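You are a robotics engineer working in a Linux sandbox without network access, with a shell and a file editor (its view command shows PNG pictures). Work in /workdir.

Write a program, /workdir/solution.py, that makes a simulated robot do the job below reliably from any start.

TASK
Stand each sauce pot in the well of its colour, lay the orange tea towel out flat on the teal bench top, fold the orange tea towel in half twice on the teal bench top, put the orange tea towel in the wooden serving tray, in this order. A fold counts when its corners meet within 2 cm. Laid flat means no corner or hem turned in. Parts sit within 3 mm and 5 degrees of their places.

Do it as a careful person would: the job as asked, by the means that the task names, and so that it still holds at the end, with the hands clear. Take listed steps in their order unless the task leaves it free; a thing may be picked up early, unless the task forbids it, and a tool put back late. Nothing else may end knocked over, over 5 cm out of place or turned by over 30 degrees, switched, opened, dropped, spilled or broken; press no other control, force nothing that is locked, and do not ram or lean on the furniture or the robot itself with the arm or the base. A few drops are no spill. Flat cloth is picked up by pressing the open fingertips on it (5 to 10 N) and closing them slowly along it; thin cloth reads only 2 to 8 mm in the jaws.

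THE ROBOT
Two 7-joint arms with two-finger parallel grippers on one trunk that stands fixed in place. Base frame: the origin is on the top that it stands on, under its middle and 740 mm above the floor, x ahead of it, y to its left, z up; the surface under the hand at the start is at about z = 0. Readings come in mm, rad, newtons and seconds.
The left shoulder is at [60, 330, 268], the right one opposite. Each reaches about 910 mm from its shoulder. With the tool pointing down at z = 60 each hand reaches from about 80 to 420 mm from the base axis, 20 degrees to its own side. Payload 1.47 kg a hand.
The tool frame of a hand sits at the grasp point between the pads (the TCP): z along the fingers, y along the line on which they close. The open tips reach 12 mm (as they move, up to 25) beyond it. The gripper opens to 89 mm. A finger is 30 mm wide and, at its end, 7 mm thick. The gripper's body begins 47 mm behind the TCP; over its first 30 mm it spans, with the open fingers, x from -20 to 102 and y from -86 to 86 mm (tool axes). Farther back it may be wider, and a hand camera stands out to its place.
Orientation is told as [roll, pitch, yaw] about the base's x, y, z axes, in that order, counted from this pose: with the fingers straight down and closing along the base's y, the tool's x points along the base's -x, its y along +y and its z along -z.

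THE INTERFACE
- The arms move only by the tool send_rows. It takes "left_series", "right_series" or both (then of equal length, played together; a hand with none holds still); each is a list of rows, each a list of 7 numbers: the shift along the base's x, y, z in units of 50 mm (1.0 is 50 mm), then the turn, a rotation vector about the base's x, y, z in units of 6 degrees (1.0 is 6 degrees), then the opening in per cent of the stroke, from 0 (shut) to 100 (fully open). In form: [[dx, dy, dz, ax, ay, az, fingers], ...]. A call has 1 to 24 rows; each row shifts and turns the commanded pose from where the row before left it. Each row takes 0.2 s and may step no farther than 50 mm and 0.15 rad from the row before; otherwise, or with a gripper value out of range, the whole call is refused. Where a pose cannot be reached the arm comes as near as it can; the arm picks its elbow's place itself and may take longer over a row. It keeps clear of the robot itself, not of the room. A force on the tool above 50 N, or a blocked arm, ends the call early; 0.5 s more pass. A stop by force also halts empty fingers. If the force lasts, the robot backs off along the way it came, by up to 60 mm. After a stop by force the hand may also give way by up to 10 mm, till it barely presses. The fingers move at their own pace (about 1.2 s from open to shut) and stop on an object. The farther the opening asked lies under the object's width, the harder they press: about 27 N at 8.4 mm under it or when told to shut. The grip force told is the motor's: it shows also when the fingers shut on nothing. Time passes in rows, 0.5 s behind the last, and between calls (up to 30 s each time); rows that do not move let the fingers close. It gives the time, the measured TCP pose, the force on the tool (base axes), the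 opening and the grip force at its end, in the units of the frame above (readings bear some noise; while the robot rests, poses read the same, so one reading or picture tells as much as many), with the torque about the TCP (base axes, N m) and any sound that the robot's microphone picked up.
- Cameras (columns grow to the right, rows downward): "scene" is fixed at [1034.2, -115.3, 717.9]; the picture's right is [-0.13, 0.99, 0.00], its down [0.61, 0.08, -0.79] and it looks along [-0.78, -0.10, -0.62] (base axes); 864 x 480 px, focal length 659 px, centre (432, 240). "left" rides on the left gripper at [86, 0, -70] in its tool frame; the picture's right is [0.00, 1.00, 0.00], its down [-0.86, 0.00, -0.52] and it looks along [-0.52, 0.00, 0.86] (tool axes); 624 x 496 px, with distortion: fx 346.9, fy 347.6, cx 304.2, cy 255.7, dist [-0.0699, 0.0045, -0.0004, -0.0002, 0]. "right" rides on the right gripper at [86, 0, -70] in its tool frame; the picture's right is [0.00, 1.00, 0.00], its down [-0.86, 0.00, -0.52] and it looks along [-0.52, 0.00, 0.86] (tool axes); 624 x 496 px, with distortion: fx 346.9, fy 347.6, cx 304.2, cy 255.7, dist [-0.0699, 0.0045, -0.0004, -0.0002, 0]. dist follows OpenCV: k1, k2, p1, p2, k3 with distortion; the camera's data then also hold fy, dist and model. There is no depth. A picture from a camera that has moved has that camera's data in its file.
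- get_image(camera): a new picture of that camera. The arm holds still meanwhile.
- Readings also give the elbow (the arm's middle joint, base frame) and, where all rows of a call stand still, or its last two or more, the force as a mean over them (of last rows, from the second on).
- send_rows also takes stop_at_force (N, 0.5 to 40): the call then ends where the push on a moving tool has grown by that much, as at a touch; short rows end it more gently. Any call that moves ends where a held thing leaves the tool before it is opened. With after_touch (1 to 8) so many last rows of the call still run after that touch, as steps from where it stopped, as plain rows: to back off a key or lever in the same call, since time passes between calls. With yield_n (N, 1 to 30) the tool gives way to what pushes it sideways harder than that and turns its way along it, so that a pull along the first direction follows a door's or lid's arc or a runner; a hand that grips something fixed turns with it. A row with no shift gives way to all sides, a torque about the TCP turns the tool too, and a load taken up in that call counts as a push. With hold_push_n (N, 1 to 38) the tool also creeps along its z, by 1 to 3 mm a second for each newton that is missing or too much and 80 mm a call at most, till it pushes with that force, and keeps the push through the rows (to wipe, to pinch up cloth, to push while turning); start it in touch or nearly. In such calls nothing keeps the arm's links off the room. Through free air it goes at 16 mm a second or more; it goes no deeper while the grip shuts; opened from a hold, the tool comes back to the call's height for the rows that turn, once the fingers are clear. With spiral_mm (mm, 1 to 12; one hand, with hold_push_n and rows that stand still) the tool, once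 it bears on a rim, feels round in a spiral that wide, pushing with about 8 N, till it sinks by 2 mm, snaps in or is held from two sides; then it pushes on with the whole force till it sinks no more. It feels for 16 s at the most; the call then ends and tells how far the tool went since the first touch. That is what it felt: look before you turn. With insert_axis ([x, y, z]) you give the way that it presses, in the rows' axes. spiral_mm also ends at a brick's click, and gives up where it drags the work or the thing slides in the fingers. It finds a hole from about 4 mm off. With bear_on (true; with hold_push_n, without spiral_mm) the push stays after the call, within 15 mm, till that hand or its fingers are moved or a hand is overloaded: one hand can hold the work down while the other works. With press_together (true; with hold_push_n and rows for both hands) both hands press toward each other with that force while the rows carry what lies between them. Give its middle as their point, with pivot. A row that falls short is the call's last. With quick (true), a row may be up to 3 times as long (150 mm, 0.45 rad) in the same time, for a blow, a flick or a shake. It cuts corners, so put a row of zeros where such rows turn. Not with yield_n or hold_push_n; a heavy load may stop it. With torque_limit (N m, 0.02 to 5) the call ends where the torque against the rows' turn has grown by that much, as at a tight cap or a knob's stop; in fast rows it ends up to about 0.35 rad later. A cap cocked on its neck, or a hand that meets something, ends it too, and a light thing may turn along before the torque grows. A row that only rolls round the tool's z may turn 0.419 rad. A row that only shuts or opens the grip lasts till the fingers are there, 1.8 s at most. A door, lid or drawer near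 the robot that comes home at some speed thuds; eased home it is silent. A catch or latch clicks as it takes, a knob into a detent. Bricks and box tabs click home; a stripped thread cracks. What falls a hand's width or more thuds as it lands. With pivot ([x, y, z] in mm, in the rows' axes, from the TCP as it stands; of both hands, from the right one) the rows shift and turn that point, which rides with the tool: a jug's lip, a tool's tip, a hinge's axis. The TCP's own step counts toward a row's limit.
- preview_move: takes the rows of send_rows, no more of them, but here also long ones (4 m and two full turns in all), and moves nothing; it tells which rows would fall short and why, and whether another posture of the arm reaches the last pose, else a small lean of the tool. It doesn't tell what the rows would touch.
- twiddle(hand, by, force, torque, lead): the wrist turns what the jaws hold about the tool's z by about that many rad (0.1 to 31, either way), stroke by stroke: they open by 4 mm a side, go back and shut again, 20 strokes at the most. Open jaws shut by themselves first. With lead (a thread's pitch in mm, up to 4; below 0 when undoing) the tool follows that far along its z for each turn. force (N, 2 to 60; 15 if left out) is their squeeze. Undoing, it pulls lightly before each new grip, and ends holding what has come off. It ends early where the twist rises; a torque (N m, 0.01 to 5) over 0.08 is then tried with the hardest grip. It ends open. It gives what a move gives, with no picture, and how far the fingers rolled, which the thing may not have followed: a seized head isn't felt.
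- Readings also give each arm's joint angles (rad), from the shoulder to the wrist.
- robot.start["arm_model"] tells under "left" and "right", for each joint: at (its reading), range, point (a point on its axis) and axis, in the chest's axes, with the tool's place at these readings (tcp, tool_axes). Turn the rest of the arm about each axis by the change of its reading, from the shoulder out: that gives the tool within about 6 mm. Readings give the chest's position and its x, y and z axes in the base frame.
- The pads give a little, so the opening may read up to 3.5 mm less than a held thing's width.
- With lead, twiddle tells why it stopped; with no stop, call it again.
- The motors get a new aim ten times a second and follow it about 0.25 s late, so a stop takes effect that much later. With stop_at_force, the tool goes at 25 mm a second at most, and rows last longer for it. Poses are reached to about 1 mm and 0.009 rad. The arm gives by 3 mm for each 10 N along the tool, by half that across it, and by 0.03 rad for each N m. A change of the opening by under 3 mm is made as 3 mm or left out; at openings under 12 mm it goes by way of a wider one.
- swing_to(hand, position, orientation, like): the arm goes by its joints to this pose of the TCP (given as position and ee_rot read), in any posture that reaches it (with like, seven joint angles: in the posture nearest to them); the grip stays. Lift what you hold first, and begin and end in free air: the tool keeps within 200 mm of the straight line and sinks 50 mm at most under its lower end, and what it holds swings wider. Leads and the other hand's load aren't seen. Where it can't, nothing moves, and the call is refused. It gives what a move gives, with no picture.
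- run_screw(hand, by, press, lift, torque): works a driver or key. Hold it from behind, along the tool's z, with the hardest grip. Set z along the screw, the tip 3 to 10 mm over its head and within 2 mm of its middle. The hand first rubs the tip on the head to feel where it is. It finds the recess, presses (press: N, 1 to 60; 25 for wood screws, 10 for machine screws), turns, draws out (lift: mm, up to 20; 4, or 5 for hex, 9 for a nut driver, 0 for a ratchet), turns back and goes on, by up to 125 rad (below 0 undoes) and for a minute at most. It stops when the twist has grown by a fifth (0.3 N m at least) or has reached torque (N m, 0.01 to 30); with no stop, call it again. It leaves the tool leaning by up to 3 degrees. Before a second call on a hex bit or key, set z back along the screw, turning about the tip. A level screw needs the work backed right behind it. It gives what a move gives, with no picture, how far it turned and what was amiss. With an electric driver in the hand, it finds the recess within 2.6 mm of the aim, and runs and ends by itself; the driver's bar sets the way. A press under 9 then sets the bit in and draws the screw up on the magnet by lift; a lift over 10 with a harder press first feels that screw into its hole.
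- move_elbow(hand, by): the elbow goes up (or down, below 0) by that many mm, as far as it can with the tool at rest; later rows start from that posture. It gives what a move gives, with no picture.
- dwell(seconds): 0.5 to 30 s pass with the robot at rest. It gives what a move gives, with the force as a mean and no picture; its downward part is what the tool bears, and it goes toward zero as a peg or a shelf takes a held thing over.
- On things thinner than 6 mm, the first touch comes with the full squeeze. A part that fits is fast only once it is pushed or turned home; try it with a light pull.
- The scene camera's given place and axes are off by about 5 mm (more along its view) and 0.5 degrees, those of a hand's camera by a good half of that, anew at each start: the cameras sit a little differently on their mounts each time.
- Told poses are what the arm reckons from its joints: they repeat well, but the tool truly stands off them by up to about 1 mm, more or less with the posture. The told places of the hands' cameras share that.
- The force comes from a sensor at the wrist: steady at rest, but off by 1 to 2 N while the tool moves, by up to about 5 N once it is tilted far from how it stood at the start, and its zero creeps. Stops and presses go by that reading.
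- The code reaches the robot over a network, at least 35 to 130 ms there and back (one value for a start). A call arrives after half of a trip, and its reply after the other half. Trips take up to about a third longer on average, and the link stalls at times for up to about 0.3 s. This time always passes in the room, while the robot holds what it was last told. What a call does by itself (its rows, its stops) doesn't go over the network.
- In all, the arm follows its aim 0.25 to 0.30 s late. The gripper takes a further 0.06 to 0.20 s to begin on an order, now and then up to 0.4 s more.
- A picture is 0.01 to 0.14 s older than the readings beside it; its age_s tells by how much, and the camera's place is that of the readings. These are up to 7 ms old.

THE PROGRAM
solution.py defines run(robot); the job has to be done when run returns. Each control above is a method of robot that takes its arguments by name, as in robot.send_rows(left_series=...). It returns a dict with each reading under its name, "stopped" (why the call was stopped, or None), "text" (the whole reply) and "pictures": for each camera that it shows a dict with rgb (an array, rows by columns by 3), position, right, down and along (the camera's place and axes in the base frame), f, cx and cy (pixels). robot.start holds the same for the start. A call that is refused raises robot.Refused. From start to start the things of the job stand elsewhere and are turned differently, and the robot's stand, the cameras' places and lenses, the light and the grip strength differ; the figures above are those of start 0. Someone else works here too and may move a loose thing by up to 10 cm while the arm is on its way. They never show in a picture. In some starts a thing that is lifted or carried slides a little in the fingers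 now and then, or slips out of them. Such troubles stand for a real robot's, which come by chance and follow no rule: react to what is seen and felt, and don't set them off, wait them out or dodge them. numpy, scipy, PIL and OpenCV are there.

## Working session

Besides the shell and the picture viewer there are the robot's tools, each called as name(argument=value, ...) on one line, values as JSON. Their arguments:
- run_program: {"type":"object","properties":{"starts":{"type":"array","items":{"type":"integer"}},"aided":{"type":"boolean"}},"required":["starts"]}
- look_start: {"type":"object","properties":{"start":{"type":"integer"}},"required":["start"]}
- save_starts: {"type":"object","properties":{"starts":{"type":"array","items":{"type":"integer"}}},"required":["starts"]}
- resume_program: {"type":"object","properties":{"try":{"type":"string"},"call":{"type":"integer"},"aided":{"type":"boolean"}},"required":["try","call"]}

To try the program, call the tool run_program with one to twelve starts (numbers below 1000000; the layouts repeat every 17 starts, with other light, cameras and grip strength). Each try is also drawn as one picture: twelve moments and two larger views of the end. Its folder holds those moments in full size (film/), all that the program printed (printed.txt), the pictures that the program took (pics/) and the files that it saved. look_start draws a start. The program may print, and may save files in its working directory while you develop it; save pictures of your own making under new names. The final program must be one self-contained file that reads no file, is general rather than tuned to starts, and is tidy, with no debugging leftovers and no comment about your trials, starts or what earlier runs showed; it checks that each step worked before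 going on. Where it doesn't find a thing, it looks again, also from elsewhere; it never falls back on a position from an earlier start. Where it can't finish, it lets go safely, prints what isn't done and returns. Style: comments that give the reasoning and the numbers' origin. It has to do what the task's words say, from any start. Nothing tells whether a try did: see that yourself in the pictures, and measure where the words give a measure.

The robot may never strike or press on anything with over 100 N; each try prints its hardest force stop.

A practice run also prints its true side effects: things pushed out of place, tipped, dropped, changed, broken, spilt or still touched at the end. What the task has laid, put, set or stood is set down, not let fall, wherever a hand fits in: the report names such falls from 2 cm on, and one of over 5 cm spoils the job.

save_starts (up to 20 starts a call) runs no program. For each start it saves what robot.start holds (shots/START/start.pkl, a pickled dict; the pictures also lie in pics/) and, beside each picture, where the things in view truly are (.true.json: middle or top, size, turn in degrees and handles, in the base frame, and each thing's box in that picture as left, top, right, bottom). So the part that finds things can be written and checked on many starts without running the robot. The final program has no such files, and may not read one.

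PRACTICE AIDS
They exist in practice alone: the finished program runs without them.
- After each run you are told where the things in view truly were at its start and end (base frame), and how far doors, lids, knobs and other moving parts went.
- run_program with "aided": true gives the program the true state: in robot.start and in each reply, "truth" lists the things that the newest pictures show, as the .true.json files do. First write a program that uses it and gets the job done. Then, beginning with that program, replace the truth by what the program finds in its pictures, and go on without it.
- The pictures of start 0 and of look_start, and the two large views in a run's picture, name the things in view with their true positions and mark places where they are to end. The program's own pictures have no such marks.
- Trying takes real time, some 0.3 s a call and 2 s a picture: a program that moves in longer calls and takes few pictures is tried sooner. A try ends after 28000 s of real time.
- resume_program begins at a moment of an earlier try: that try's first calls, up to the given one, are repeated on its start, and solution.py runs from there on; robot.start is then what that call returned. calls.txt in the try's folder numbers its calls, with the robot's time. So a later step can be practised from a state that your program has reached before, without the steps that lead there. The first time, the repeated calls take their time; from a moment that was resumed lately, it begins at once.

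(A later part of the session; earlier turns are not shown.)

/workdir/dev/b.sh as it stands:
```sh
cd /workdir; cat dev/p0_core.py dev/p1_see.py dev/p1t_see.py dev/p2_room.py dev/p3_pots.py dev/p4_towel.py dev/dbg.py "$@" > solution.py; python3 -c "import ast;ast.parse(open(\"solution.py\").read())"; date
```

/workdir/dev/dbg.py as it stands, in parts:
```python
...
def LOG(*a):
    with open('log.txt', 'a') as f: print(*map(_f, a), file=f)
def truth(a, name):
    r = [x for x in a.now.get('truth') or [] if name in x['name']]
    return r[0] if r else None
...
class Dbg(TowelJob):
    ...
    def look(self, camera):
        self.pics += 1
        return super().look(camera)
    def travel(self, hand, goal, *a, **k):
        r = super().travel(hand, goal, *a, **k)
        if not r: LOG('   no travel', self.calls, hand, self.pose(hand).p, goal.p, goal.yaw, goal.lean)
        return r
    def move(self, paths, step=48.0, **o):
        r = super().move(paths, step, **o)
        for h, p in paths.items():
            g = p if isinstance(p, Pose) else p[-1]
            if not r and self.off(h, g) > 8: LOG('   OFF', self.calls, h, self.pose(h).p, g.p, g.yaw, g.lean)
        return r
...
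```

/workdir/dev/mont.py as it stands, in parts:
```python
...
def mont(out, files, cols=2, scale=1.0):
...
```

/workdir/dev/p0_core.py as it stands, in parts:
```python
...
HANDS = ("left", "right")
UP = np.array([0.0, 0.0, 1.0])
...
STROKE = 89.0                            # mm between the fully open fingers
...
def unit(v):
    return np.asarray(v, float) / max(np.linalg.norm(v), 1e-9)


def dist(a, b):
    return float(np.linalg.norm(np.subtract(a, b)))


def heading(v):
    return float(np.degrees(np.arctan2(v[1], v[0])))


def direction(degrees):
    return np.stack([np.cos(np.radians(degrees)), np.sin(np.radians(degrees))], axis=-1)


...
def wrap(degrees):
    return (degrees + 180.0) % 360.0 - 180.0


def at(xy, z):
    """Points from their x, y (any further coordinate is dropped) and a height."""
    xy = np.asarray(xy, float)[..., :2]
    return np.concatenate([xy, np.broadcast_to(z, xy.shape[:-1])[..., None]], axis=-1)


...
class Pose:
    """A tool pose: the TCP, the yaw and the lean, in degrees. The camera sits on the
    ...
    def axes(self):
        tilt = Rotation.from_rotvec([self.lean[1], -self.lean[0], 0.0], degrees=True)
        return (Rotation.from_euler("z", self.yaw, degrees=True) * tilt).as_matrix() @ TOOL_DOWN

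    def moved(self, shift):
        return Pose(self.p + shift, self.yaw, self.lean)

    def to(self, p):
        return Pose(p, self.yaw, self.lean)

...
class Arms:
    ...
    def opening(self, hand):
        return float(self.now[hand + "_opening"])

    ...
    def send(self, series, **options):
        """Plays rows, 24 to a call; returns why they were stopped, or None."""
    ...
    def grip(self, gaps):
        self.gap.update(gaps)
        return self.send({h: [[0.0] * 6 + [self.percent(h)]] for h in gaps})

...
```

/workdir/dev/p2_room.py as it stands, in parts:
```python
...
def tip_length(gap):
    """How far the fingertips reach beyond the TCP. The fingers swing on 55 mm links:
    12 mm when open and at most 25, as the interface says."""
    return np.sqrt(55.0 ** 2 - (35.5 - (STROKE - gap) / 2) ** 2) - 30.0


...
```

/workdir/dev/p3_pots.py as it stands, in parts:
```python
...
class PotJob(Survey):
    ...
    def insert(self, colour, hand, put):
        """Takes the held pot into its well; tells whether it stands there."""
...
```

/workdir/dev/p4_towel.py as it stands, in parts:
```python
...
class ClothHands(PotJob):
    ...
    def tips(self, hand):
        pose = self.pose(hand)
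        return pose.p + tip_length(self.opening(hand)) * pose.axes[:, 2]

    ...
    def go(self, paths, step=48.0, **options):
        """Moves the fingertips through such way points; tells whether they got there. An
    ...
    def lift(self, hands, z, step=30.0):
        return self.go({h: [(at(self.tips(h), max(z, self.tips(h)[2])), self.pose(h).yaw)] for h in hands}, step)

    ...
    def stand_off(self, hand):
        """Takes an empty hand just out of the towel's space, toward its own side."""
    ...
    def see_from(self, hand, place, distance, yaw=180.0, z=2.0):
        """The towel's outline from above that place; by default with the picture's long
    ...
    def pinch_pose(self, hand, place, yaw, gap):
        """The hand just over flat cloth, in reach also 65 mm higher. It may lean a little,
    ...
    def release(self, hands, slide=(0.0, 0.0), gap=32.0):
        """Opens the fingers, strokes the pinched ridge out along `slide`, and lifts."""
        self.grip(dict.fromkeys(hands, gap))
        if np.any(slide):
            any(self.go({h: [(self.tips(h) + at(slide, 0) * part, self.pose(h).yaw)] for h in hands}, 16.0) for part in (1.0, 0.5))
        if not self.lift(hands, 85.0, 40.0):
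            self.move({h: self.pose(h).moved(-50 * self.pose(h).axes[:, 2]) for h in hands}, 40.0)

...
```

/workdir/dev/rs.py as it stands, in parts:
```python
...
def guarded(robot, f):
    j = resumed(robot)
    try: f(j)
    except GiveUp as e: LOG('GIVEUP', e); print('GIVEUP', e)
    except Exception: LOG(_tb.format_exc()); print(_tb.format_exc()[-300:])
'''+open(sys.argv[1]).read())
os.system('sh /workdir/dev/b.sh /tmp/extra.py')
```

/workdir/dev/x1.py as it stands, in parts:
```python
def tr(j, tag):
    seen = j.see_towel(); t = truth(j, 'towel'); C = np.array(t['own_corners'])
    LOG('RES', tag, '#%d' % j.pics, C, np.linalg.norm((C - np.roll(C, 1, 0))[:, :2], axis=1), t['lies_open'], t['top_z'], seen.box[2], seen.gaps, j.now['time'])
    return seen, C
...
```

```bash
cd /workdir; sed -n '/FOLD1/,$p' runs/017_start17/log.txt | cut -c1-260; ls runs/017_start17/pics | tail -22 | tr '\n' ' '; cat dev/mont.py; ls runs | tr '\n' ' '
```

```text
FOLD1 664
  pinch right [374,-584] 91.1 0 -> [376,-585,2] 2.7 678
  pinch left [368,-222] 91.1 0 -> [369,-224,2] 2.7 687
  scene 440 {176 [[371,-212,38],[381,-596,41],[367,-605,41],[354,-215,37]] 0.12}
  pic #67 right t 704 (0.525 ([378,-405] 91.4 [400,148]) [12.5,10.7,3.5,4.2] 1) {14 [[441,-211,4],[445,-596,14],[445,-606,1],[438,-211,1]] 0.52}
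FOLD2 704
  pinch right [378,-405] 181 0 -> [380,-406,2] 2.3 716
  scene 455 {246 [[416,-385,44],[413,-424,49],[356,-441,1],[351,-366,1]] 0.1}
  pic #69 right t 734 (0.297 ([358,-363] 90 [237,175]) [45.3,6.4,58.4,37.0] 1) {39 [[442,-436,6],[423,-440,15],[355,-452,1],[349,-435,1]] 0.28}
TRAY left [358,-264] 180 147 [0.55,0.84] 1.78
  pinch left [358,-264] 180 0 -> [360,-266,2] 2.3 750
  scene 473 {308 [[416,-329,110],[414,-379,118],[303,-356,57],[323,-335,58]] 0.11}
END 768 {50 [[341,-84,12],[335,-73,23],[203,-8,7],[260,-9,7]] 0.28}
done 772 35.1
444_right.json 444_right.png 447_right.json 447_right.png 454_left.json 454_left.png 463_scene.json 463_scene.png 475_right.json 475_right.png 486_scene.json 486_scene.png 495_right.json 495_right.png 501_scene.json 501_scene.png 511_right.json 511_right.png 519_scene.json 519_scene.png 528_left.json 528_left.png import sys, cv2, numpy as np, os
def mont(out, files, cols=2, scale=1.0):
    ims=[]
    for f in files:
        im=cv2.imread(f) if isinstance(f,str) else f
        if scale!=1: im=cv2.resize(im,None,fx=scale,fy=scale,interpolation=cv2.INTER_AREA if scale<1 else cv2.INTER_CUBIC)
        if isinstance(f,str): cv2.putText(im,'/'.join([p for p in f.split('/') if p not in('runs','pics')])[:-4],(4,14),0,0.45,(0,255,255),1)
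        ims.append(im)
    H=max(i.shape[0] for i in ims); W=max(i.shape[1] for i in ims)
    rows=(len(ims)+cols-1)//cols
    o=np.zeros((rows*H,cols*W,3),np.uint8)
    for k,i in enumerate(ims): o[k//cols*H:k//cols*H+i.shape[0],k%cols*W:k%cols*W+i.shape[1]]=i
    cv2.imwrite(out,o)
if __name__=='__main__':
    mont(sys.argv[1],sys.argv[4:],int(sys.argv[2]),float(sys.argv[3]))
002_start2 003_start0 003_start16 003_start2 003_start4 003_start5 003_start6 004_start0 004_start1 004_start10 004_start11 004_start13 004_start14 004_start2 004_start3 004_start4 004_start5 004_start8 004_start9 005_start0 005_start11 005_start13 005_start15 005_start2 005_start5 006_start0 006_start11 006_start13 006_start15 006_start2 006_start5 007_start10 007_start3 007_start8 008_start11 008_start3 008_start8 009_start11 009_start2 009_start3 009_start8 010_start8 011_start8 012_start8 013_start8 014_start0 014_start11 014_start12 014_start13 014_start15 014_start2 014_start3 014_start5 015_start13 016_start0 016_start1 016_start11 016_start12 016_start13 016_start15 016_start2 016_start3 016_start4 016_start5 016_start7 016_start9 017_start17 017_start18 017_start19 017_start20 017_start21 017_start22 017_start23 017_start24 017_start25 017_start29 017_start30 017_start31 018_start23 019_start24 020_start24 021_start24 
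```

```bash
cd /workdir; P=runs/017_start17/pics; python3 - <<'E'
import cv2,sys
sys.path.insert(0,'dev')
from mont import mont
P='runs/017_start17/pics/'
ims=[]
for f in ['475_right','486_scene','495_right','501_scene','511_right','528_left']:
    im=cv2.imread(P+f+'.png')
    if 'scene' in f: im=cv2.resize(im[60:400,60:490],(624,496))
    ims.append(im)
mont('v/a.png',ims,3,0.8)
E
```

```text
(no output)
```

View /workdir/v/a.png

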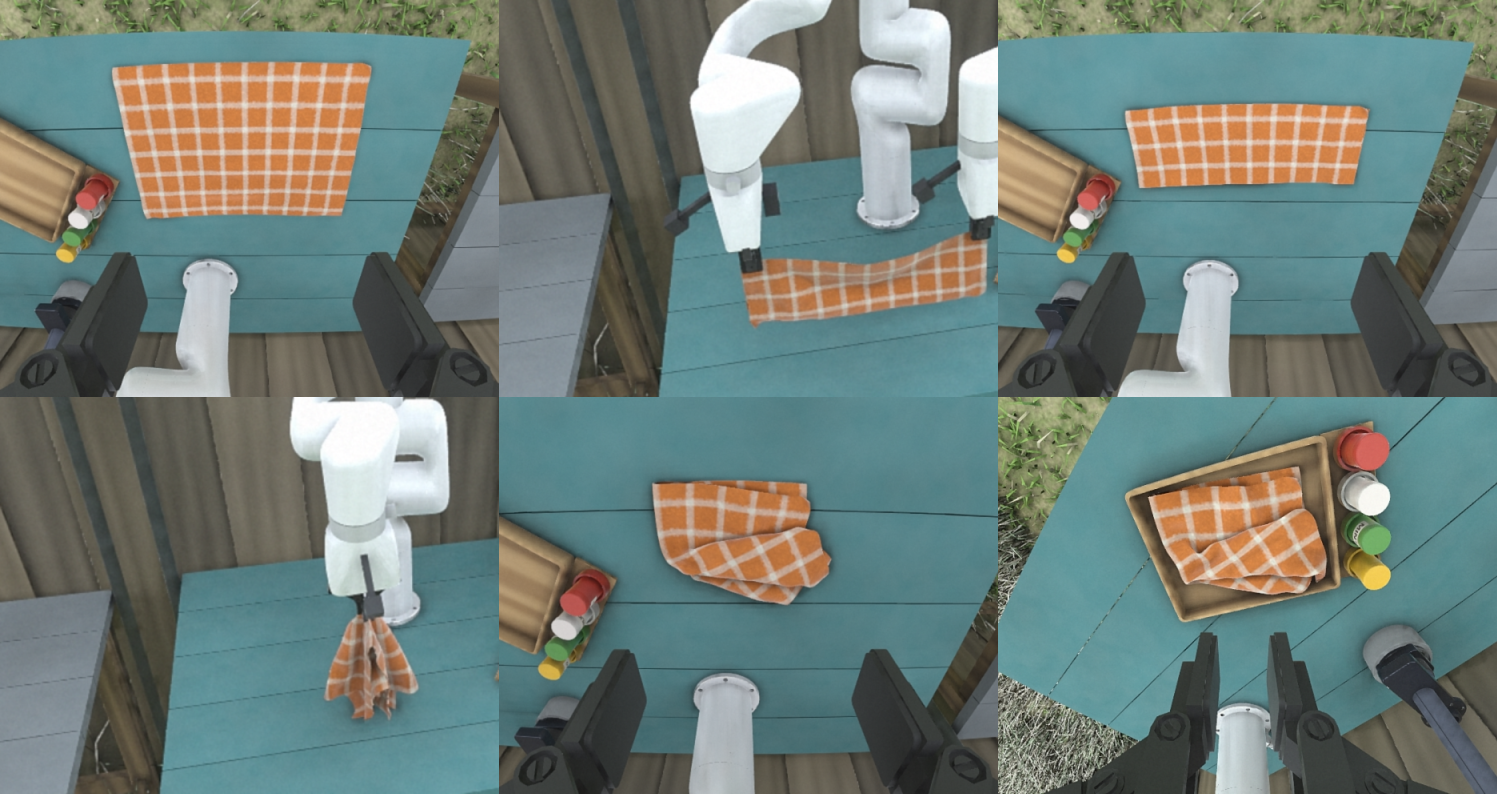

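```bash
cd /workdir; cat >> dev/xl.py <<'E'
def pin(j, hand, place, yaw, gap, push=7., tilt=0., n=4, z=10., slide=0., wait=5):
    """tilt: degrees about tool x; slide: mm along closing line (left of yaw) while closing"""
    j.gap[hand] = gap
    p0 = j.pinch_pose(hand, place, yaw, gap)
    s = 1 if abs(wrap(p0.yaw - yaw)) < 90 else -1
    pose = Pose(np.zeros(3), p0.yaw, (p0.lean[0], s * tilt))
    pose = pose.to(at(place, z + abs(np.sin(np.radians(tilt))) * gap / 2) - tip_length(gap) * pose.axes[:, 2])
    j.travel(hand, pose.moved(65 * UP)); j.move({hand: pose}, 20.)
    gaps = np.r_[[gap] * wait, np.linspace(gap, 0, n + 1)[1:]]
    d = at(direction(yaw + 90) * slide / n / 50, 0)
    j.send({hand: [[*(d * (k >= wait)), 0., 0., 0., 100 * g / STROKE] for k, g in enumerate(gaps.tolist())]}, hold_push_n=push)
    j.gap[hand] = 0.
    LOG('pin', hand, np.array(place), yaw, gap, push, tilt, slide, '->', j.tips(hand), j.opening(hand), j.now['time'])
def corners(j, tag=''):
    j.look('scene'); t = truth(j, 'towel'); LOG('C', tag, '#%d' % j.pics, np.array(t['own_corners']), [j.opening(h) for h in HANDS]); return np.array(t['own_corners'])
E
cat dev/xl.py - > dev/x1.py <<'E'
def exp(j):
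    C = corners(j)
    # outer finger is at +x; yaw -90 -> left of yaw is +x
    for hand, y, gap, push, tilt, inn in (('left', -235, 40, 7, 0, 14), ('right', -578, 40, 7, -10, 14), ('left', -350, 60, 12, 0, 22), ('right', -470, 60, 7, -10, 22)):
        pin(j, hand, np.array([443. - inn, y]), -90., gap, push, tilt)
        j.lift([hand], 45., 20.); corners(j)
        j.move({hand: j.pose(hand).moved(-38 * UP)}, 20.); j.release([hand], (40, 0)); j.stand_off(hand)
    tr(j, 'end')
def run(robot): guarded(robot, exp)
E
python3 dev/rs.py dev/x1.py 017_start17:704 017_start17:664
```

```text
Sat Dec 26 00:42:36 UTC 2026
017_start17 ['450', '704.2', 's', 'preview_move']
017_start17 ['429', '664.5', 's', 'send_rows']
```

resume_program(try="017_start17", call=450, aided=true)

```text
start 17: the program ran to its end; ended at 808 s after 52 calls; force stops 0; side effects: none; picture: runs/022_start17/film.png
truly, at the start (base frame, mm): wooden serving tray middle [315.0, 2.0, 16.0], turned 147.0 degrees; chilli sauce pot middle [140.0, -229.0, 30.0], turned 8.0 degrees; garlic sauce pot middle [127.0, -590.0, 30.0], turned -80.0 degrees; mint sauce pot middle [235.0, -384.0, 30.0], turned 55.0 degrees; mango sauce pot middle [4.0, -208.0, 30.0], turned 60.0 degrees; orange tea towel middle [434.0, -449.0, 29.0], its own corners [[491.0, -539.0, 7.0], [401.0, -488.0, 1.0], [467.0, -402.0, 1.0], [462.0, -511.0, 45.0]], 15% lying open; teal bench top top [200.0, -100.0, 0.0], turned 90.0 degrees; serving tray top [332.0, 28.0, 6.0], turned 147.0 degrees
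truly, at the end (base frame, mm): wooden serving tray middle [315.0, 2.0, 16.0], turned 147.0 degrees; chilli sauce pot middle [307.0, -141.0, 36.0], turned -74.0 degrees; garlic sauce pot middle [266.0, -114.0, 36.0], turned -10.0 degrees; mint sauce pot middle [226.0, -89.0, 36.0], turned 127.0 degrees; mango sauce pot middle [185.0, -61.0, 36.0], turned -47.0 degrees; orange tea towel middle [440.0, -404.0, 5.0], its own corners [[496.0, -218.0, 1.0], [503.0, -589.0, 7.0], [489.0, -602.0, 1.0], [484.0, -219.0, 1.0]], 47% lying open; teal bench top top [200.0, -100.0, 0.0], turned 90.0 degrees; serving tray top [332.0, 28.0, 6.0], turned 147.0 degrees
```

```bash
cd /workdir; cut -c1-240 runs/022_start17/log.txt; ls runs/022_start17/pics | grep png | tr '\n' ' '
```

```text
area 1 [392,-407] 52 43
C  #1 [[441,-211,4],[445,-596,14],[445,-606,1],[438,-211,1]] (39.8 88.9)
pin left [429,-235] -90 40 7 0 0 -> [431,-236,3] 3.1 718
C  #2 [[429,-213,40],[447,-586,14],[446,-596,1],[429,-223,36]] (3.1 88.9)
pin right [429,-578] -90 40 7 -10 0 -> [429,-578,2] 2.7 740
C  #3 [[477,-220,2],[426,-587,39],[433,-587,27],[467,-219,1]] (40.6 2.7)
pin left [421,-350] -90 60 12 0 0 -> [422,-361,8] 3.5 761
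   OFF 30 left [418,-349,55] [418,-353,68] 90.1 [-17.7,-9.2]
C  #4 [[477,-245,1],[482,-587,17],[485,-582,1],[465,-239,1]] (3.1 39.8)
   OFF 32 left [419,-352,30] [418,-349,17] 90.1 [-17.4,-9.1]
   OFF 35 left [456,-348,98] [457,-351,107] 90 [-20.7,-12.1]
pin right [421,-470] -90 60 7 -10 0 -> [421,-470,3] 3.1 791
C  #5 [[494,-223,1],[483,-563,5],[474,-594,1],[484,-223,1]] (40.2 2)
  pic #6 right t 808 (0.466 ([437,-406] 90.6 [388,147]) [15.8,14.4,5.4,13.1] 0.973) {27 [[496,-218,1],[503,-589,7],[489,-602,1],[484,-219,1]] 0.47}
RES end #6 [[496,-218,1],[503,-589,7],[489,-602,1],[484,-219,1]] [12,371,19,383] 0.47 27 [388,147] [15.8,14.4,5.4,13.1] 808
502_scene.png 508_scene.png 520_scene.png 532_scene.png 544_scene.png 553_right.png 
```

```bash
cd /workdir; cat > dev/sm.py <<'E'
"""sm.py RUN cols scale x0 x1 y0 y1 [idx...]: montage of pictures (1-based), scene ones cropped"""
import cv2,sys,glob
sys.path.insert(0,'/workdir/dev')
from mont import mont
F=sorted(glob.glob(f'/workdir/runs/{sys.argv[1]}/pics/*.png'),key=lambda f:int(f.split('/')[-1].split('_')[0]))
F=[f for f in F if int(f.split('/')[-1].split('_')[0])>0]
x0,x1,y0,y1=map(int,sys.argv[4:8]); idx=list(map(int,sys.argv[8:])) or range(1,len(F)+1)
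ims=[]
for k in idx:
    f=F[k-1]; im=cv2.imread(f)
    im=cv2.resize(im[y0:y1,x0:x1],(624,int(624*(y1-y0)/(x1-x0))),interpolation=cv2.INTER_CUBIC) if 'scene' in f else im[:int(624*(y1-y0)/(x1-x0))]
    cv2.putText(im,str(k),(4,24),0,0.8,(0,255,255),2); ims.append(im)
mont('/workdir/v/a.png',ims,int(sys.argv[2]),float(sys.argv[3]))
E
python3 dev/sm.py 022_start17 3 0.8 60 420 200 400
```

```text
(no output)
```

View /workdir/v/a.png

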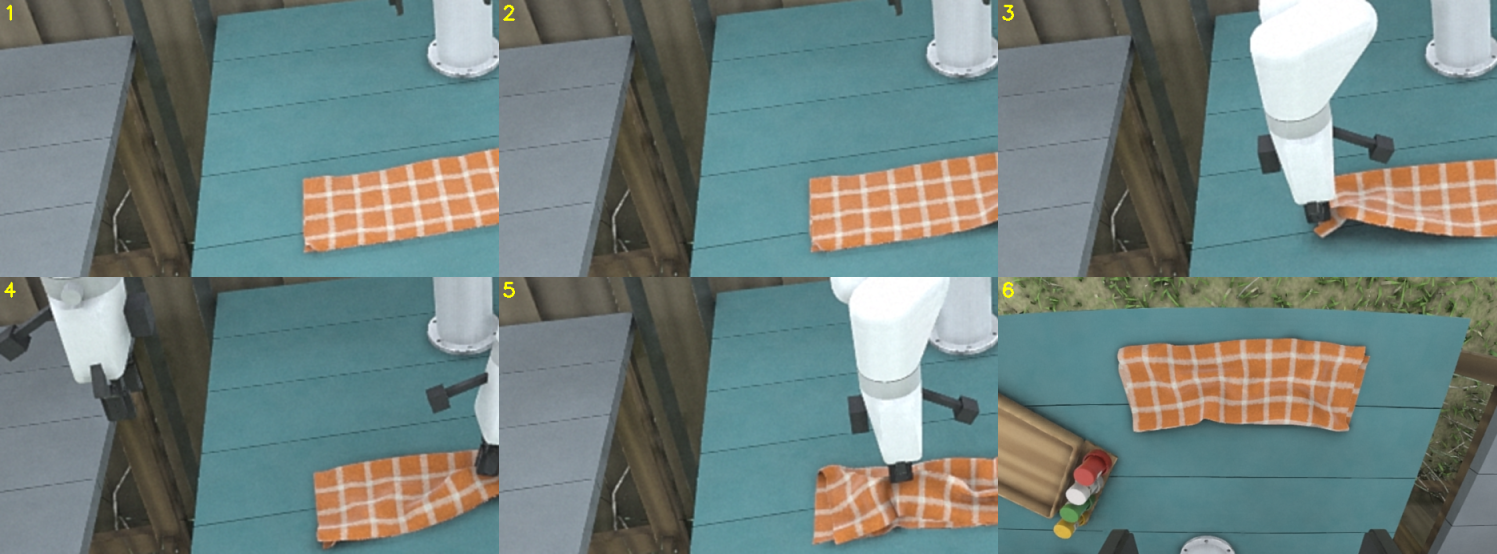

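```bash
cd /workdir; cat >> dev/xl.py <<'E'
def fold_end(j, hand, end, far, gap=40., inn=14., slide=20., stroke=45., zrel=9., back=34., push=7.):
    way = unit(far - end); L = dist(end, far)
    yaw = heading(way) - 90
    pin(j, hand, end + inn * way, yaw, gap, push, 0., slide=slide)
    yaw = j.pose(hand).yaw; p = j.tips(hand)[:2]; q = far - back * way; R = dist(p, q) / 2; m = (p + q) / 2
    arc = [(at(m - R * np.cos(a) * way, zrel + 0.75 * R * np.sin(a)), yaw) for a in np.radians(np.arange(20., 181., 20.))]
    j.go({hand: arc[:2]}, 20.); corners(j, 'up')
    j.go({hand: arc[2:7]}, 25.); corners(j, 'over')
    j.go({hand: arc[7:]}, 14.); corners(j, 'down')
    j.grip({hand: 32.}); corners(j, 'open')
    j.release([hand], stroke * way)
    return way
E
cat dev/xl.py - > dev/x1.py <<'E'
def exp(j):
    fold_end(j, 'right', np.array([376., -603.]), np.array([372., -208.]))
    j.last_seen = np.array([375., -305.])
    seen = j.see_from('right', j.last_seen, 300.); corners(j, 'end')
def run(robot): guarded(robot, exp)
E
python3 dev/rs.py dev/x1.py 017_start17:704
```

```text
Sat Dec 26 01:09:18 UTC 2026
017_start17 ['450', '704.2', 's', 'preview_move']
```

resume_program(try="017_start17", call=450, aided=true)

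```text
start 17: the program ran to its end; ended at 728 s after 17 calls; force stops 0; side effects: none; picture: runs/023_start17/film.png
truly, at the start (base frame, mm): wooden serving tray middle [315.0, 2.0, 16.0], turned 147.0 degrees; chilli sauce pot middle [140.0, -229.0, 30.0], turned 8.0 degrees; garlic sauce pot middle [127.0, -590.0, 30.0], turned -80.0 degrees; mint sauce pot middle [235.0, -384.0, 30.0], turned 55.0 degrees; mango sauce pot middle [4.0, -208.0, 30.0], turned 60.0 degrees; orange tea towel middle [434.0, -449.0, 29.0], its own corners [[491.0, -539.0, 7.0], [401.0, -488.0, 1.0], [467.0, -402.0, 1.0], [462.0, -511.0, 45.0]], 15% lying open; teal bench top top [200.0, -100.0, 0.0], turned 90.0 degrees; serving tray top [332.0, 28.0, 6.0], turned 147.0 degrees
truly, at the end (base frame, mm): wooden serving tray middle [315.0, 2.0, 16.0], turned 147.0 degrees; chilli sauce pot middle [307.0, -141.0, 36.0], turned -74.0 degrees; garlic sauce pot middle [266.0, -114.0, 36.0], turned -10.0 degrees; mint sauce pot middle [226.0, -89.0, 36.0], turned 127.0 degrees; mango sauce pot middle [185.0, -61.0, 36.0], turned -47.0 degrees; orange tea towel middle [381.0, -408.0, 2.0], its own corners [[441.0, -212.0, 4.0], [438.0, -601.0, 13.0], [445.0, -604.0, 1.0], [438.0, -211.0, 1.0]], 51% lying open; teal bench top top [200.0, -100.0, 0.0], turned 90.0 degrees; serving tray top [332.0, 28.0, 6.0], turned 147.0 degrees
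```

```bash
cd /workdir; cut -c1-200 runs/023_start17/log.txt; python3 dev/sm.py 023_start17 3 0.8 190 550 150 400
```

```text
area 1 [392,-407] 52 43
pin right [376,-589] 0.58 40 7 0 20 -> [377,-570,2] 6.2 715
C up #1 [[441,-212,4],[432,-556,100],[419,-562,77],[438,-211,1]] (39.8 6.2)
   UNREACHABLE ((right ([376,-488,116] [375,-435,130] [375,-378,130] [374,-324,116] [374,-280,88])))
C over #2 [[441,-212,4],[432,-556,100],[419,-562,77],[438,-211,1]] (39.8 6.2)
   UNREACHABLE ((right ([373,-252,51] [373,-242,9])))
C down #3 [[441,-212,4],[432,-556,100],[418,-562,77],[438,-211,1]] (39.8 6.2)
C open #4 [[441,-212,4],[438,-601,13],[445,-604,1],[438,-211,1]] (39.8 32.4)
  pic #5 right t 727 (0.493 ([376,-407] 91.4 [401,147]) [49.7,8.5,3.7,2.6] 0.869) {18 [[441,-212,4],[438,-601,13],[445,-604,1],[438,-211,1]] 0.51}
C end #6 [[441,-212,4],[438,-601,13],[445,-604,1],[438,-211,1]] (39.8 88.9)
```

View /workdir/v/a.png

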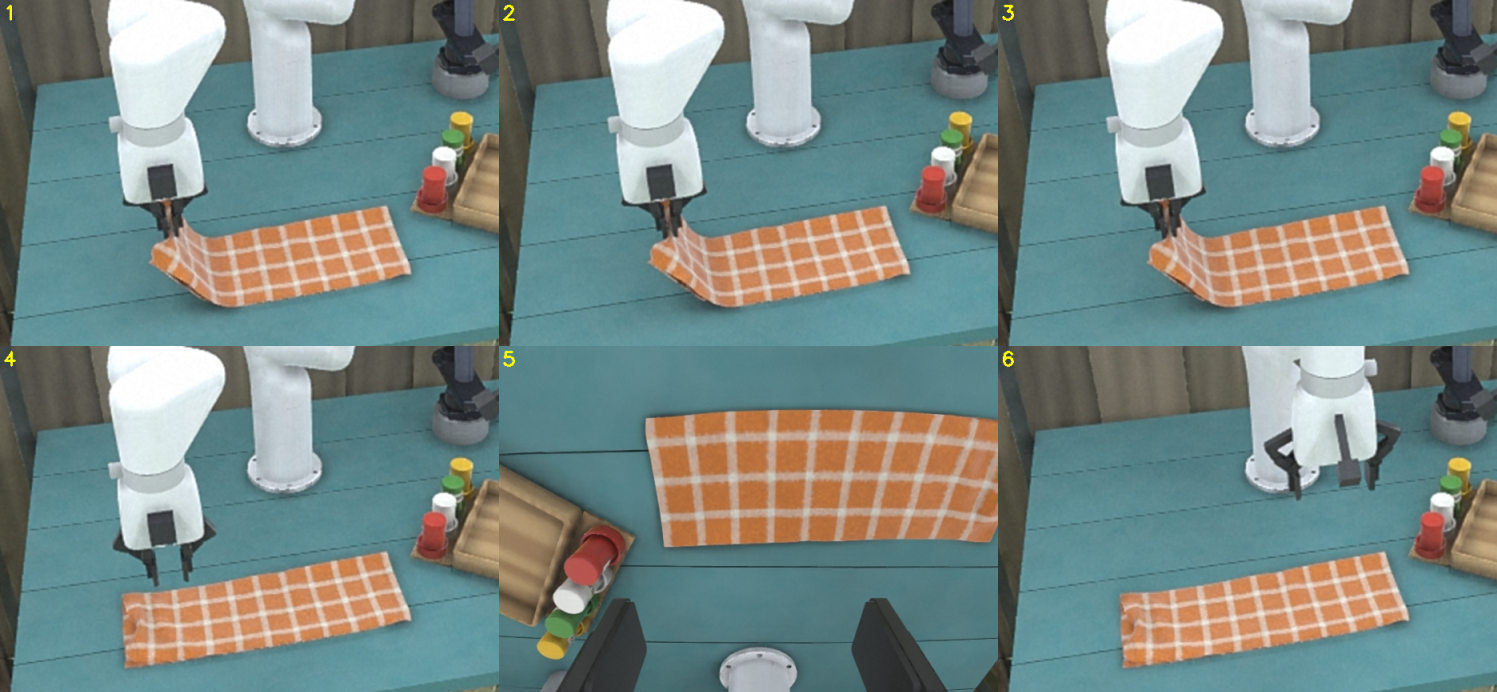

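```bash
cd /workdir; sed -i 's/yaw = heading(way) - 90$/yaw = heading(way) + 90/; s/push, 0., slide=slide)/push, 0., slide=-slide)/' dev/xl.py
cat dev/xl.py - > dev/x1.py <<'E'
def exp(j):
    fold_end(j, 'right', np.array([376., -603.]), np.array([372., -208.]))
    j.last_seen = np.array([375., -305.])
    seen = j.see_from('right', j.last_seen, 260.); corners(j, 'end')
def run(robot): guarded(robot, exp)
E
python3 dev/rs.py dev/x1.py 017_start17:704
```

```text
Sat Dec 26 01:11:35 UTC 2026
017_start17 ['450', '704.2', 's', 'preview_move']
```

resume_program(try="017_start17", call=450, aided=true)

```text
start 17: the program ran to its end; ended at 730 s after 19 calls; force stops 0; side effects: none; picture: runs/024_start17/film.png
truly, at the start (base frame, mm): wooden serving tray middle [315.0, 2.0, 16.0], turned 147.0 degrees; chilli sauce pot middle [140.0, -229.0, 30.0], turned 8.0 degrees; garlic sauce pot middle [127.0, -590.0, 30.0], turned -80.0 degrees; mint sauce pot middle [235.0, -384.0, 30.0], turned 55.0 degrees; mango sauce pot middle [4.0, -208.0, 30.0], turned 60.0 degrees; orange tea towel middle [434.0, -449.0, 29.0], its own corners [[491.0, -539.0, 7.0], [401.0, -488.0, 1.0], [467.0, -402.0, 1.0], [462.0, -511.0, 45.0]], 15% lying open; teal bench top top [200.0, -100.0, 0.0], turned 90.0 degrees; serving tray top [332.0, 28.0, 6.0], turned 147.0 degrees
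truly, at the end (base frame, mm): wooden serving tray middle [315.0, 2.0, 16.0], turned 147.0 degrees; chilli sauce pot middle [307.0, -141.0, 36.0], turned -74.0 degrees; garlic sauce pot middle [266.0, -114.0, 36.0], turned -10.0 degrees; mint sauce pot middle [226.0, -89.0, 36.0], turned 127.0 degrees; mango sauce pot middle [185.0, -61.0, 36.0], turned -47.0 degrees; orange tea towel middle [380.0, -264.0, 5.0], its own corners [[440.0, -180.0, 4.0], [441.0, -236.0, 30.0], [438.0, -241.0, 8.0], [439.0, -179.0, 1.0]], 24% lying open; teal bench top top [200.0, -100.0, 0.0], turned 90.0 degrees; serving tray top [332.0, 28.0, 6.0], turned 147.0 degrees
```

```bash
cd /workdir; cut -c1-200 runs/024_start17/log.txt; python3 dev/sm.py 024_start17 3 0.8 190 550 150 400
```

```text
area 1 [392,-407] 52 43
pin right [376,-589] 181 40 7 0 -20 -> [376,-571,2] 6.6 714
C up #1 [[441,-211,4],[433,-556,99],[420,-562,76],[438,-211,1]] (39.8 6.6)
C over #2 [[440,-212,4],[432,-306,103],[419,-312,80],[438,-211,1]] (39.8 6.6)
C down #3 [[442,-204,2],[436,-260,29],[433,-264,8],[440,-202,1]] (39.8 6.6)
C open #4 [[442,-203,3],[439,-263,33],[434,-265,8],[440,-202,1]] (39.8 32)
  pic #5 right t 729 (0.245 ([373,-268] 90.8 [186,152]) [7.3,10.3,8.3,7.3] 0.984) {30 [[440,-180,4],[441,-236,30],[438,-241,8],[439,-179,1]] 0.24}
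C end #6 [[440,-180,4],[441,-236,30],[438,-241,8],[439,-179,1]] (39.8 88.9)
```

View /workdir/v/a.png

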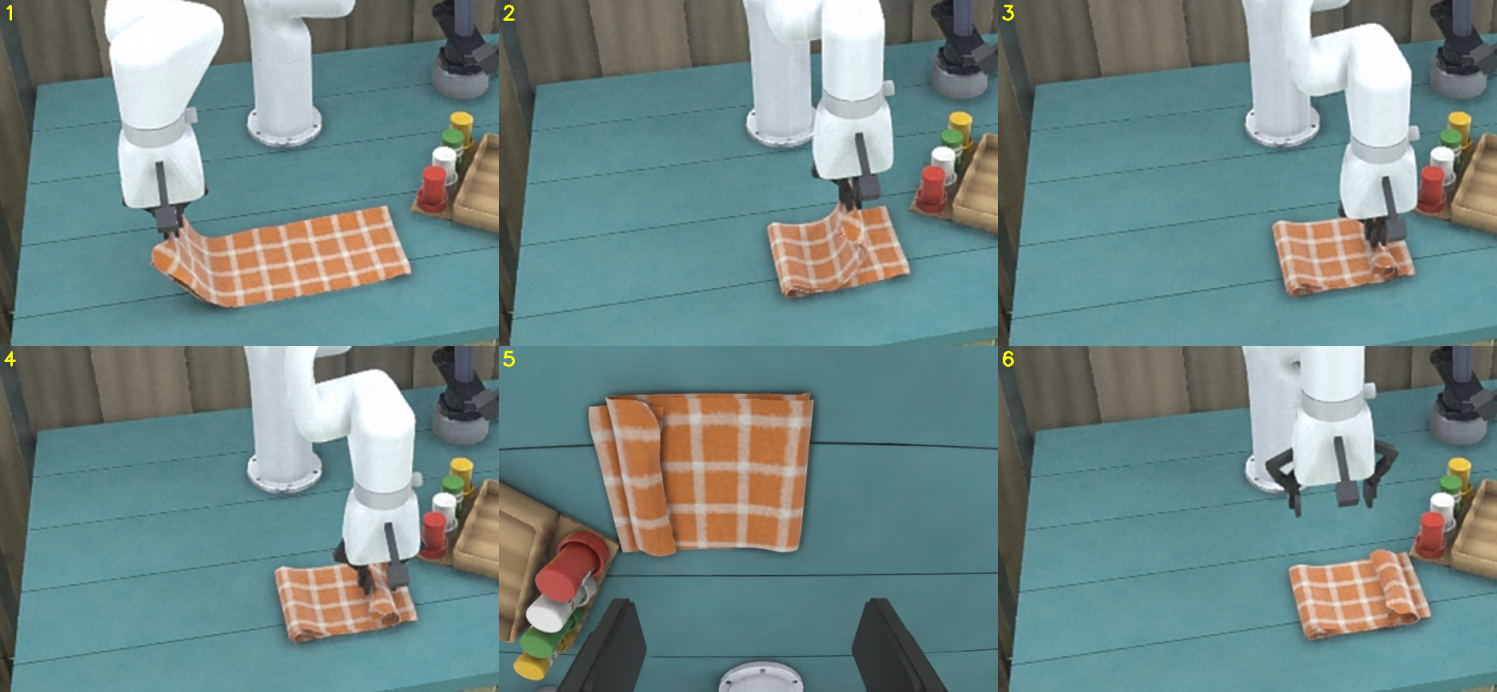

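```bash
cd /workdir; cat >> dev/xl.py <<'E'
def fold2(j, hand, end, far, back=56., gap=40., inn=14.):
    way = unit(far - end); yaw = heading(way) + 90
    pin(j, hand, end + inn * way, yaw, gap, 7., 0., slide=-gap / 2)
    yaw = j.pose(hand).yaw; p = j.tips(hand)[:2]; q = far - back * way; R = dist(p, q) / 2; m = (p + q) / 2
    j.go({hand: [(at(m - R * np.cos(a) * way, 16 + 0.75 * R * np.sin(a)), yaw) for a in np.radians(np.arange(20., 181., 20.))]}, 25.)
    j.release([hand], gap=44.)
    return way
def by_crease(j, hand, seen, out, gap=50., inn=18., push=7., end=None, stroke=0., zrel=12.):
    mid, yaw, size = seen.box
    ax = max(direction([yaw, yaw + 90, yaw + 180, yaw + 270]), key=lambda d: d @ out)
    edge = mid + ax * ((seen.points - mid) @ ax).max()
    LOG('crease', edge, ax)
    pin(j, hand, edge - inn * ax, heading(ax) - 90, gap, push, 0., slide=-gap / 2, z=14.)
    yaw = j.pose(hand).yaw; p = j.tips(hand)[:2]
    j.go({hand: [(at(p - 40 * ax, 90), yaw), (at(p - 150 * ax, 215), yaw)]}, 25.); corners(j, 'hang')
    j.go({hand: [(at(p - 170 * ax, 185), yaw), (at(p + 20 * ax, zrel), yaw)]}, 16.); corners(j, 'down')
    j.release([hand], stroke * ax, gap=44.)
    j.last_seen = mid + 20 * ax
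E
cat dev/xl.py - > dev/x1.py <<'E'
def exp(j):
    way = fold2(j, 'right', np.array([376., -603.]), np.array([372., -208.]))
    j.last_seen = np.array([375., -305.])
    for k in range(2):
        seen = j.see_from('right', j.last_seen, 260., z=8.); corners(j, 'end')
        by_crease(j, 'right', seen, -way)
    seen = j.see_from('right', j.last_seen, 260., z=8.); corners(j, 'end')
def run(robot): guarded(robot, exp)
E
python3 dev/rs.py dev/x1.py 017_start17:704
```

```text
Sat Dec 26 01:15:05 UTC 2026
017_start17 ['450', '704.2', 's', 'preview_move']
```

resume_program(try="017_start17", call=450, aided=true)

```text
start 17: the program ran to its end; ended at 764 s after 39 calls; force stops 0; side effects: none; picture: runs/025_start17/film.png
truly, at the start (base frame, mm): wooden serving tray middle [315.0, 2.0, 16.0], turned 147.0 degrees; chilli sauce pot middle [140.0, -229.0, 30.0], turned 8.0 degrees; garlic sauce pot middle [127.0, -590.0, 30.0], turned -80.0 degrees; mint sauce pot middle [235.0, -384.0, 30.0], turned 55.0 degrees; mango sauce pot middle [4.0, -208.0, 30.0], turned 60.0 degrees; orange tea towel middle [434.0, -449.0, 29.0], its own corners [[491.0, -539.0, 7.0], [401.0, -488.0, 1.0], [467.0, -402.0, 1.0], [462.0, -511.0, 45.0]], 15% lying open; teal bench top top [200.0, -100.0, 0.0], turned 90.0 degrees; serving tray top [332.0, 28.0, 6.0], turned 147.0 degrees
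truly, at the end (base frame, mm): wooden serving tray middle [315.0, 2.0, 16.0], turned 147.0 degrees; chilli sauce pot middle [307.0, -141.0, 36.0], turned -74.0 degrees; garlic sauce pot middle [266.0, -114.0, 36.0], turned -10.0 degrees; mint sauce pot middle [226.0, -89.0, 36.0], turned 127.0 degrees; mango sauce pot middle [185.0, -61.0, 36.0], turned -47.0 degrees; orange tea towel middle [369.0, -334.0, 6.0], its own corners [[394.0, -223.0, 1.0], [398.0, -231.0, 11.0], [429.0, -245.0, 18.0], [380.0, -265.0, 1.0]], 27% lying open; teal bench top top [200.0, -100.0, 0.0], turned 90.0 degrees; serving tray top [332.0, 28.0, 6.0], turned 147.0 degrees
```

```bash
cd /workdir; cut -c1-200 runs/025_start17/log.txt; python3 dev/sm.py 025_start17 3 0.8 190 550 150 400 1 3 4 5 7 9
```

```text
area 1 [392,-407] 52 43
pin right [376,-589] 181 40 7 0 -20 -> [377,-571,2] 6.2 712
  pic #1 right t 722 (0.25 ([377,-308] 91 [199,142]) [5.1,6.2,4.2,5.8] 1) {22 [[441,-212,4],[444,-212,5],[437,-216,21],[439,-211,1]] 0.26}
C end #2 [[441,-212,4],[444,-212,5],[437,-216,21],[439,-211,1]] (39.8 88.5)
crease [378,-408] [0.02,-1.0]
pin right [378,-390] -179 50 7 0 -25 -> [381,-364,4] 3.5 729
C hang #3 [[399,-227,30],[392,-225,44],[410,-202,57],[391,-243,27]] (39.8 3.5)
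C down #4 [[416,-215,1],[403,-219,6],[423,-233,21],[404,-217,1]] (39.8 3.5)
  pic #5 right t 743 (0.248 ([370,-327] 102 [198,145]) [11.2,6.5,12.1,7.4] 0.942) {32 [[416,-216,1],[403,-221,6],[423,-234,21],[404,-218,1]] 0.25}
C end #6 [[416,-216,1],[403,-221,6],[423,-234,21],[404,-218,1]] (39.8 88.5)
crease [391,-423] [0.21,-0.98]
pin right [387,-406] -168 50 7 0 -25 -> [384,-382,4] 3.9 750
C hang #7 [[372,-231,20],[367,-225,37],[388,-206,56],[361,-248,20]] (39.8 3.1)
C down #8 [[394,-223,1],[399,-231,10],[429,-246,18],[380,-265,1]] (39.8 3.1)
  pic #9 right t 763 (0.274 ([368,-331] 105 [210,160]) [16.6,28.8,5.5,17.3] 1) {24 [[394,-223,1],[398,-231,11],[429,-245,18],[380,-265,1]] 0.27}
C end #10 [[394,-223,1],[398,-231,11],[429,-245,18],[380,-265,1]] (39.8 88.9)
```

View /workdir/v/a.png

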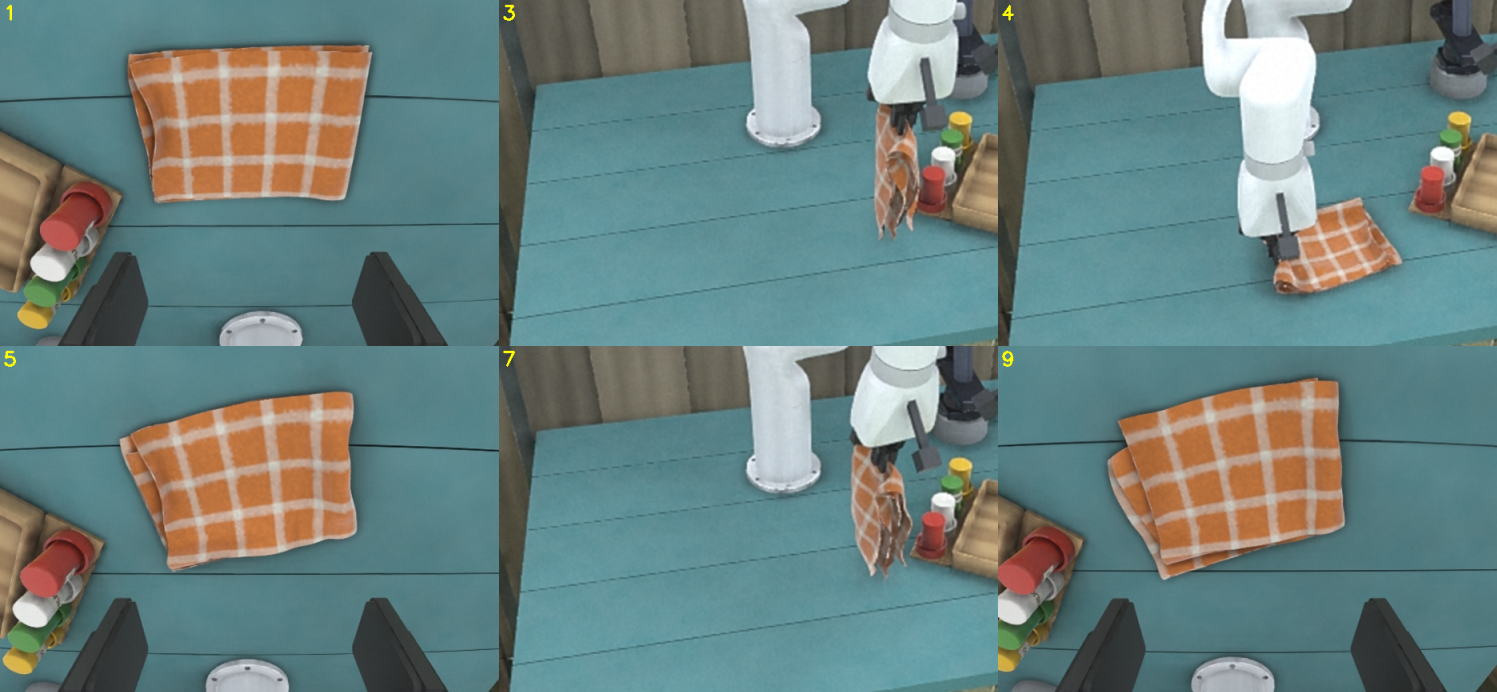

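```bash
cd /workdir; sed -i 's/^    j.release(\[hand\], gap=44.)$/    corners(j, "pre"); j.grip({hand: 44.}); corners(j, "open"); j.release([hand], gap=44.)/' dev/xl.py
cat dev/xl.py - > dev/x1.py <<'E'
def exp(j):
    way = fold2(j, 'right', np.array([372., -601.]), np.array([372., -208.]), back=52.)
    j.last_seen = np.array([375., -305.])
    for k in range(2):
        seen = j.see_from('right', j.last_seen, 260., z=8.)
        mid, yaw, size = seen.box; hand = 'right'
        ax = max(direction([yaw, yaw + 90, yaw + 180, yaw + 270]), key=lambda d: d @ way)
        edge = mid + ax * ((seen.points - mid) @ ax).max()
        pin(j, hand, edge - 18 * ax, heading(ax) + 90, 50., 7., 0., slide=25., z=14.)
        yaw = j.pose(hand).yaw; p = j.tips(hand)[:2]
        j.go({hand: [(at(p - 30 * ax, 90), yaw), (at(p - 130 * ax, 215), yaw)]}, 25.); corners(j, 'hang')
        j.go({hand: [(at(p - 210 * ax, 185), yaw), (at(p - 20 * ax, 16), yaw)]}, 16.); corners(j, 'down')
        j.release([hand], gap=50.)
        j.last_seen = mid - 20 * ax
    seen = j.see_from('right', j.last_seen, 260., z=8.); corners(j, 'end')
def run(robot): guarded(robot, exp)
E
python3 dev/rs.py dev/x1.py 017_start17:704
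```

```text
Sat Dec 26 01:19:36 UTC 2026
017_start17 ['450', '704.2', 's', 'preview_move']
```

resume_program(try="017_start17", call=450, aided=true)

```text
start 17: the program ran to its end; ended at 763 s after 40 calls; force stops 0; side effects: none; picture: runs/026_start17/film.png
truly, at the start (base frame, mm): wooden serving tray middle [315.0, 2.0, 16.0], turned 147.0 degrees; chilli sauce pot middle [140.0, -229.0, 30.0], turned 8.0 degrees; garlic sauce pot middle [127.0, -590.0, 30.0], turned -80.0 degrees; mint sauce pot middle [235.0, -384.0, 30.0], turned 55.0 degrees; mango sauce pot middle [4.0, -208.0, 30.0], turned 60.0 degrees; orange tea towel middle [434.0, -449.0, 29.0], its own corners [[491.0, -539.0, 7.0], [401.0, -488.0, 1.0], [467.0, -402.0, 1.0], [462.0, -511.0, 45.0]], 15% lying open; teal bench top top [200.0, -100.0, 0.0], turned 90.0 degrees; serving tray top [332.0, 28.0, 6.0], turned 147.0 degrees
truly, at the end (base frame, mm): wooden serving tray middle [315.0, 2.0, 16.0], turned 147.0 degrees; chilli sauce pot middle [307.0, -141.0, 36.0], turned -74.0 degrees; garlic sauce pot middle [266.0, -114.0, 36.0], turned -10.0 degrees; mint sauce pot middle [226.0, -89.0, 36.0], turned 127.0 degrees; mango sauce pot middle [185.0, -61.0, 36.0], turned -47.0 degrees; orange tea towel middle [371.0, -372.0, 11.0], its own corners [[445.0, -281.0, 1.0], [454.0, -285.0, 1.0], [451.0, -284.0, 12.0], [405.0, -409.0, 11.0]], 25% lying open; teal bench top top [200.0, -100.0, 0.0], turned 90.0 degrees; serving tray top [332.0, 28.0, 6.0], turned 147.0 degrees
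```

```bash
cd /workdir; cut -c1-200 runs/026_start17/log.txt; python3 dev/sm.py 026_start17 4 0.6 250 550 170 400 1 2 3 4 5 6 7 9
```

```text
area 1 [392,-407] 52 43
pin right [372,-587] 180 40 7 0 -20 -> [374,-568,2] 6.6 713
C pre #1 [[439,-214,5],[436,-277,32],[436,-279,9],[437,-214,1]] (39.8 6.2)
C open #2 [[440,-214,4],[440,-221,24],[437,-254,37],[438,-213,1]] (39.8 43.7)
  pic #3 right t 723 (0.25 ([379,-310] 91.7 [198,142]) [5.3,6.7,5.8,4.8] 1) {22 [[440,-214,4],[444,-213,3],[440,-217,21],[438,-213,1]] 0.27}
pin right [376,-229] 182 50 7 0 25 -> [380,-252,3] 7 730
C hang #4 [[442,-370,206],[453,-385,221],[440,-418,221],[438,-367,204]] (39.8 7)
C down #5 [[440,-258,17],[446,-260,32],[441,-298,38],[437,-254,14]] (39.8 7)
  pic #6 right t 743 (0.249 ([375,-336] 87.3 [197,143]) [7.0,9.3,1.3,4.8] 1) {35 [[441,-244,2],[445,-247,6],[447,-255,31],[439,-242,1]] 0.26}
pin right [379,-255] 177 50 7 0 25 -> [381,-280,3] 13.7 749
C hang #7 [[431,-391,214],[444,-406,221],[439,-440,226],[417,-398,68]] (39.8 13.3)
C down #8 [[439,-286,15],[445,-289,22],[446,-322,44],[405,-408,11]] (39.8 13.3)
  pic #9 right t 762 (0.253 ([368,-369] 82.5 [201,148]) [15.3,6.4,13.9,14.2] 1) {28 [[445,-281,1],[454,-285,1],[451,-284,12],[405,-409,11]] 0.25}
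C end #10 [[445,-281,1],[454,-285,1],[451,-284,12],[405,-409,11]] (39.8 88.9)
```

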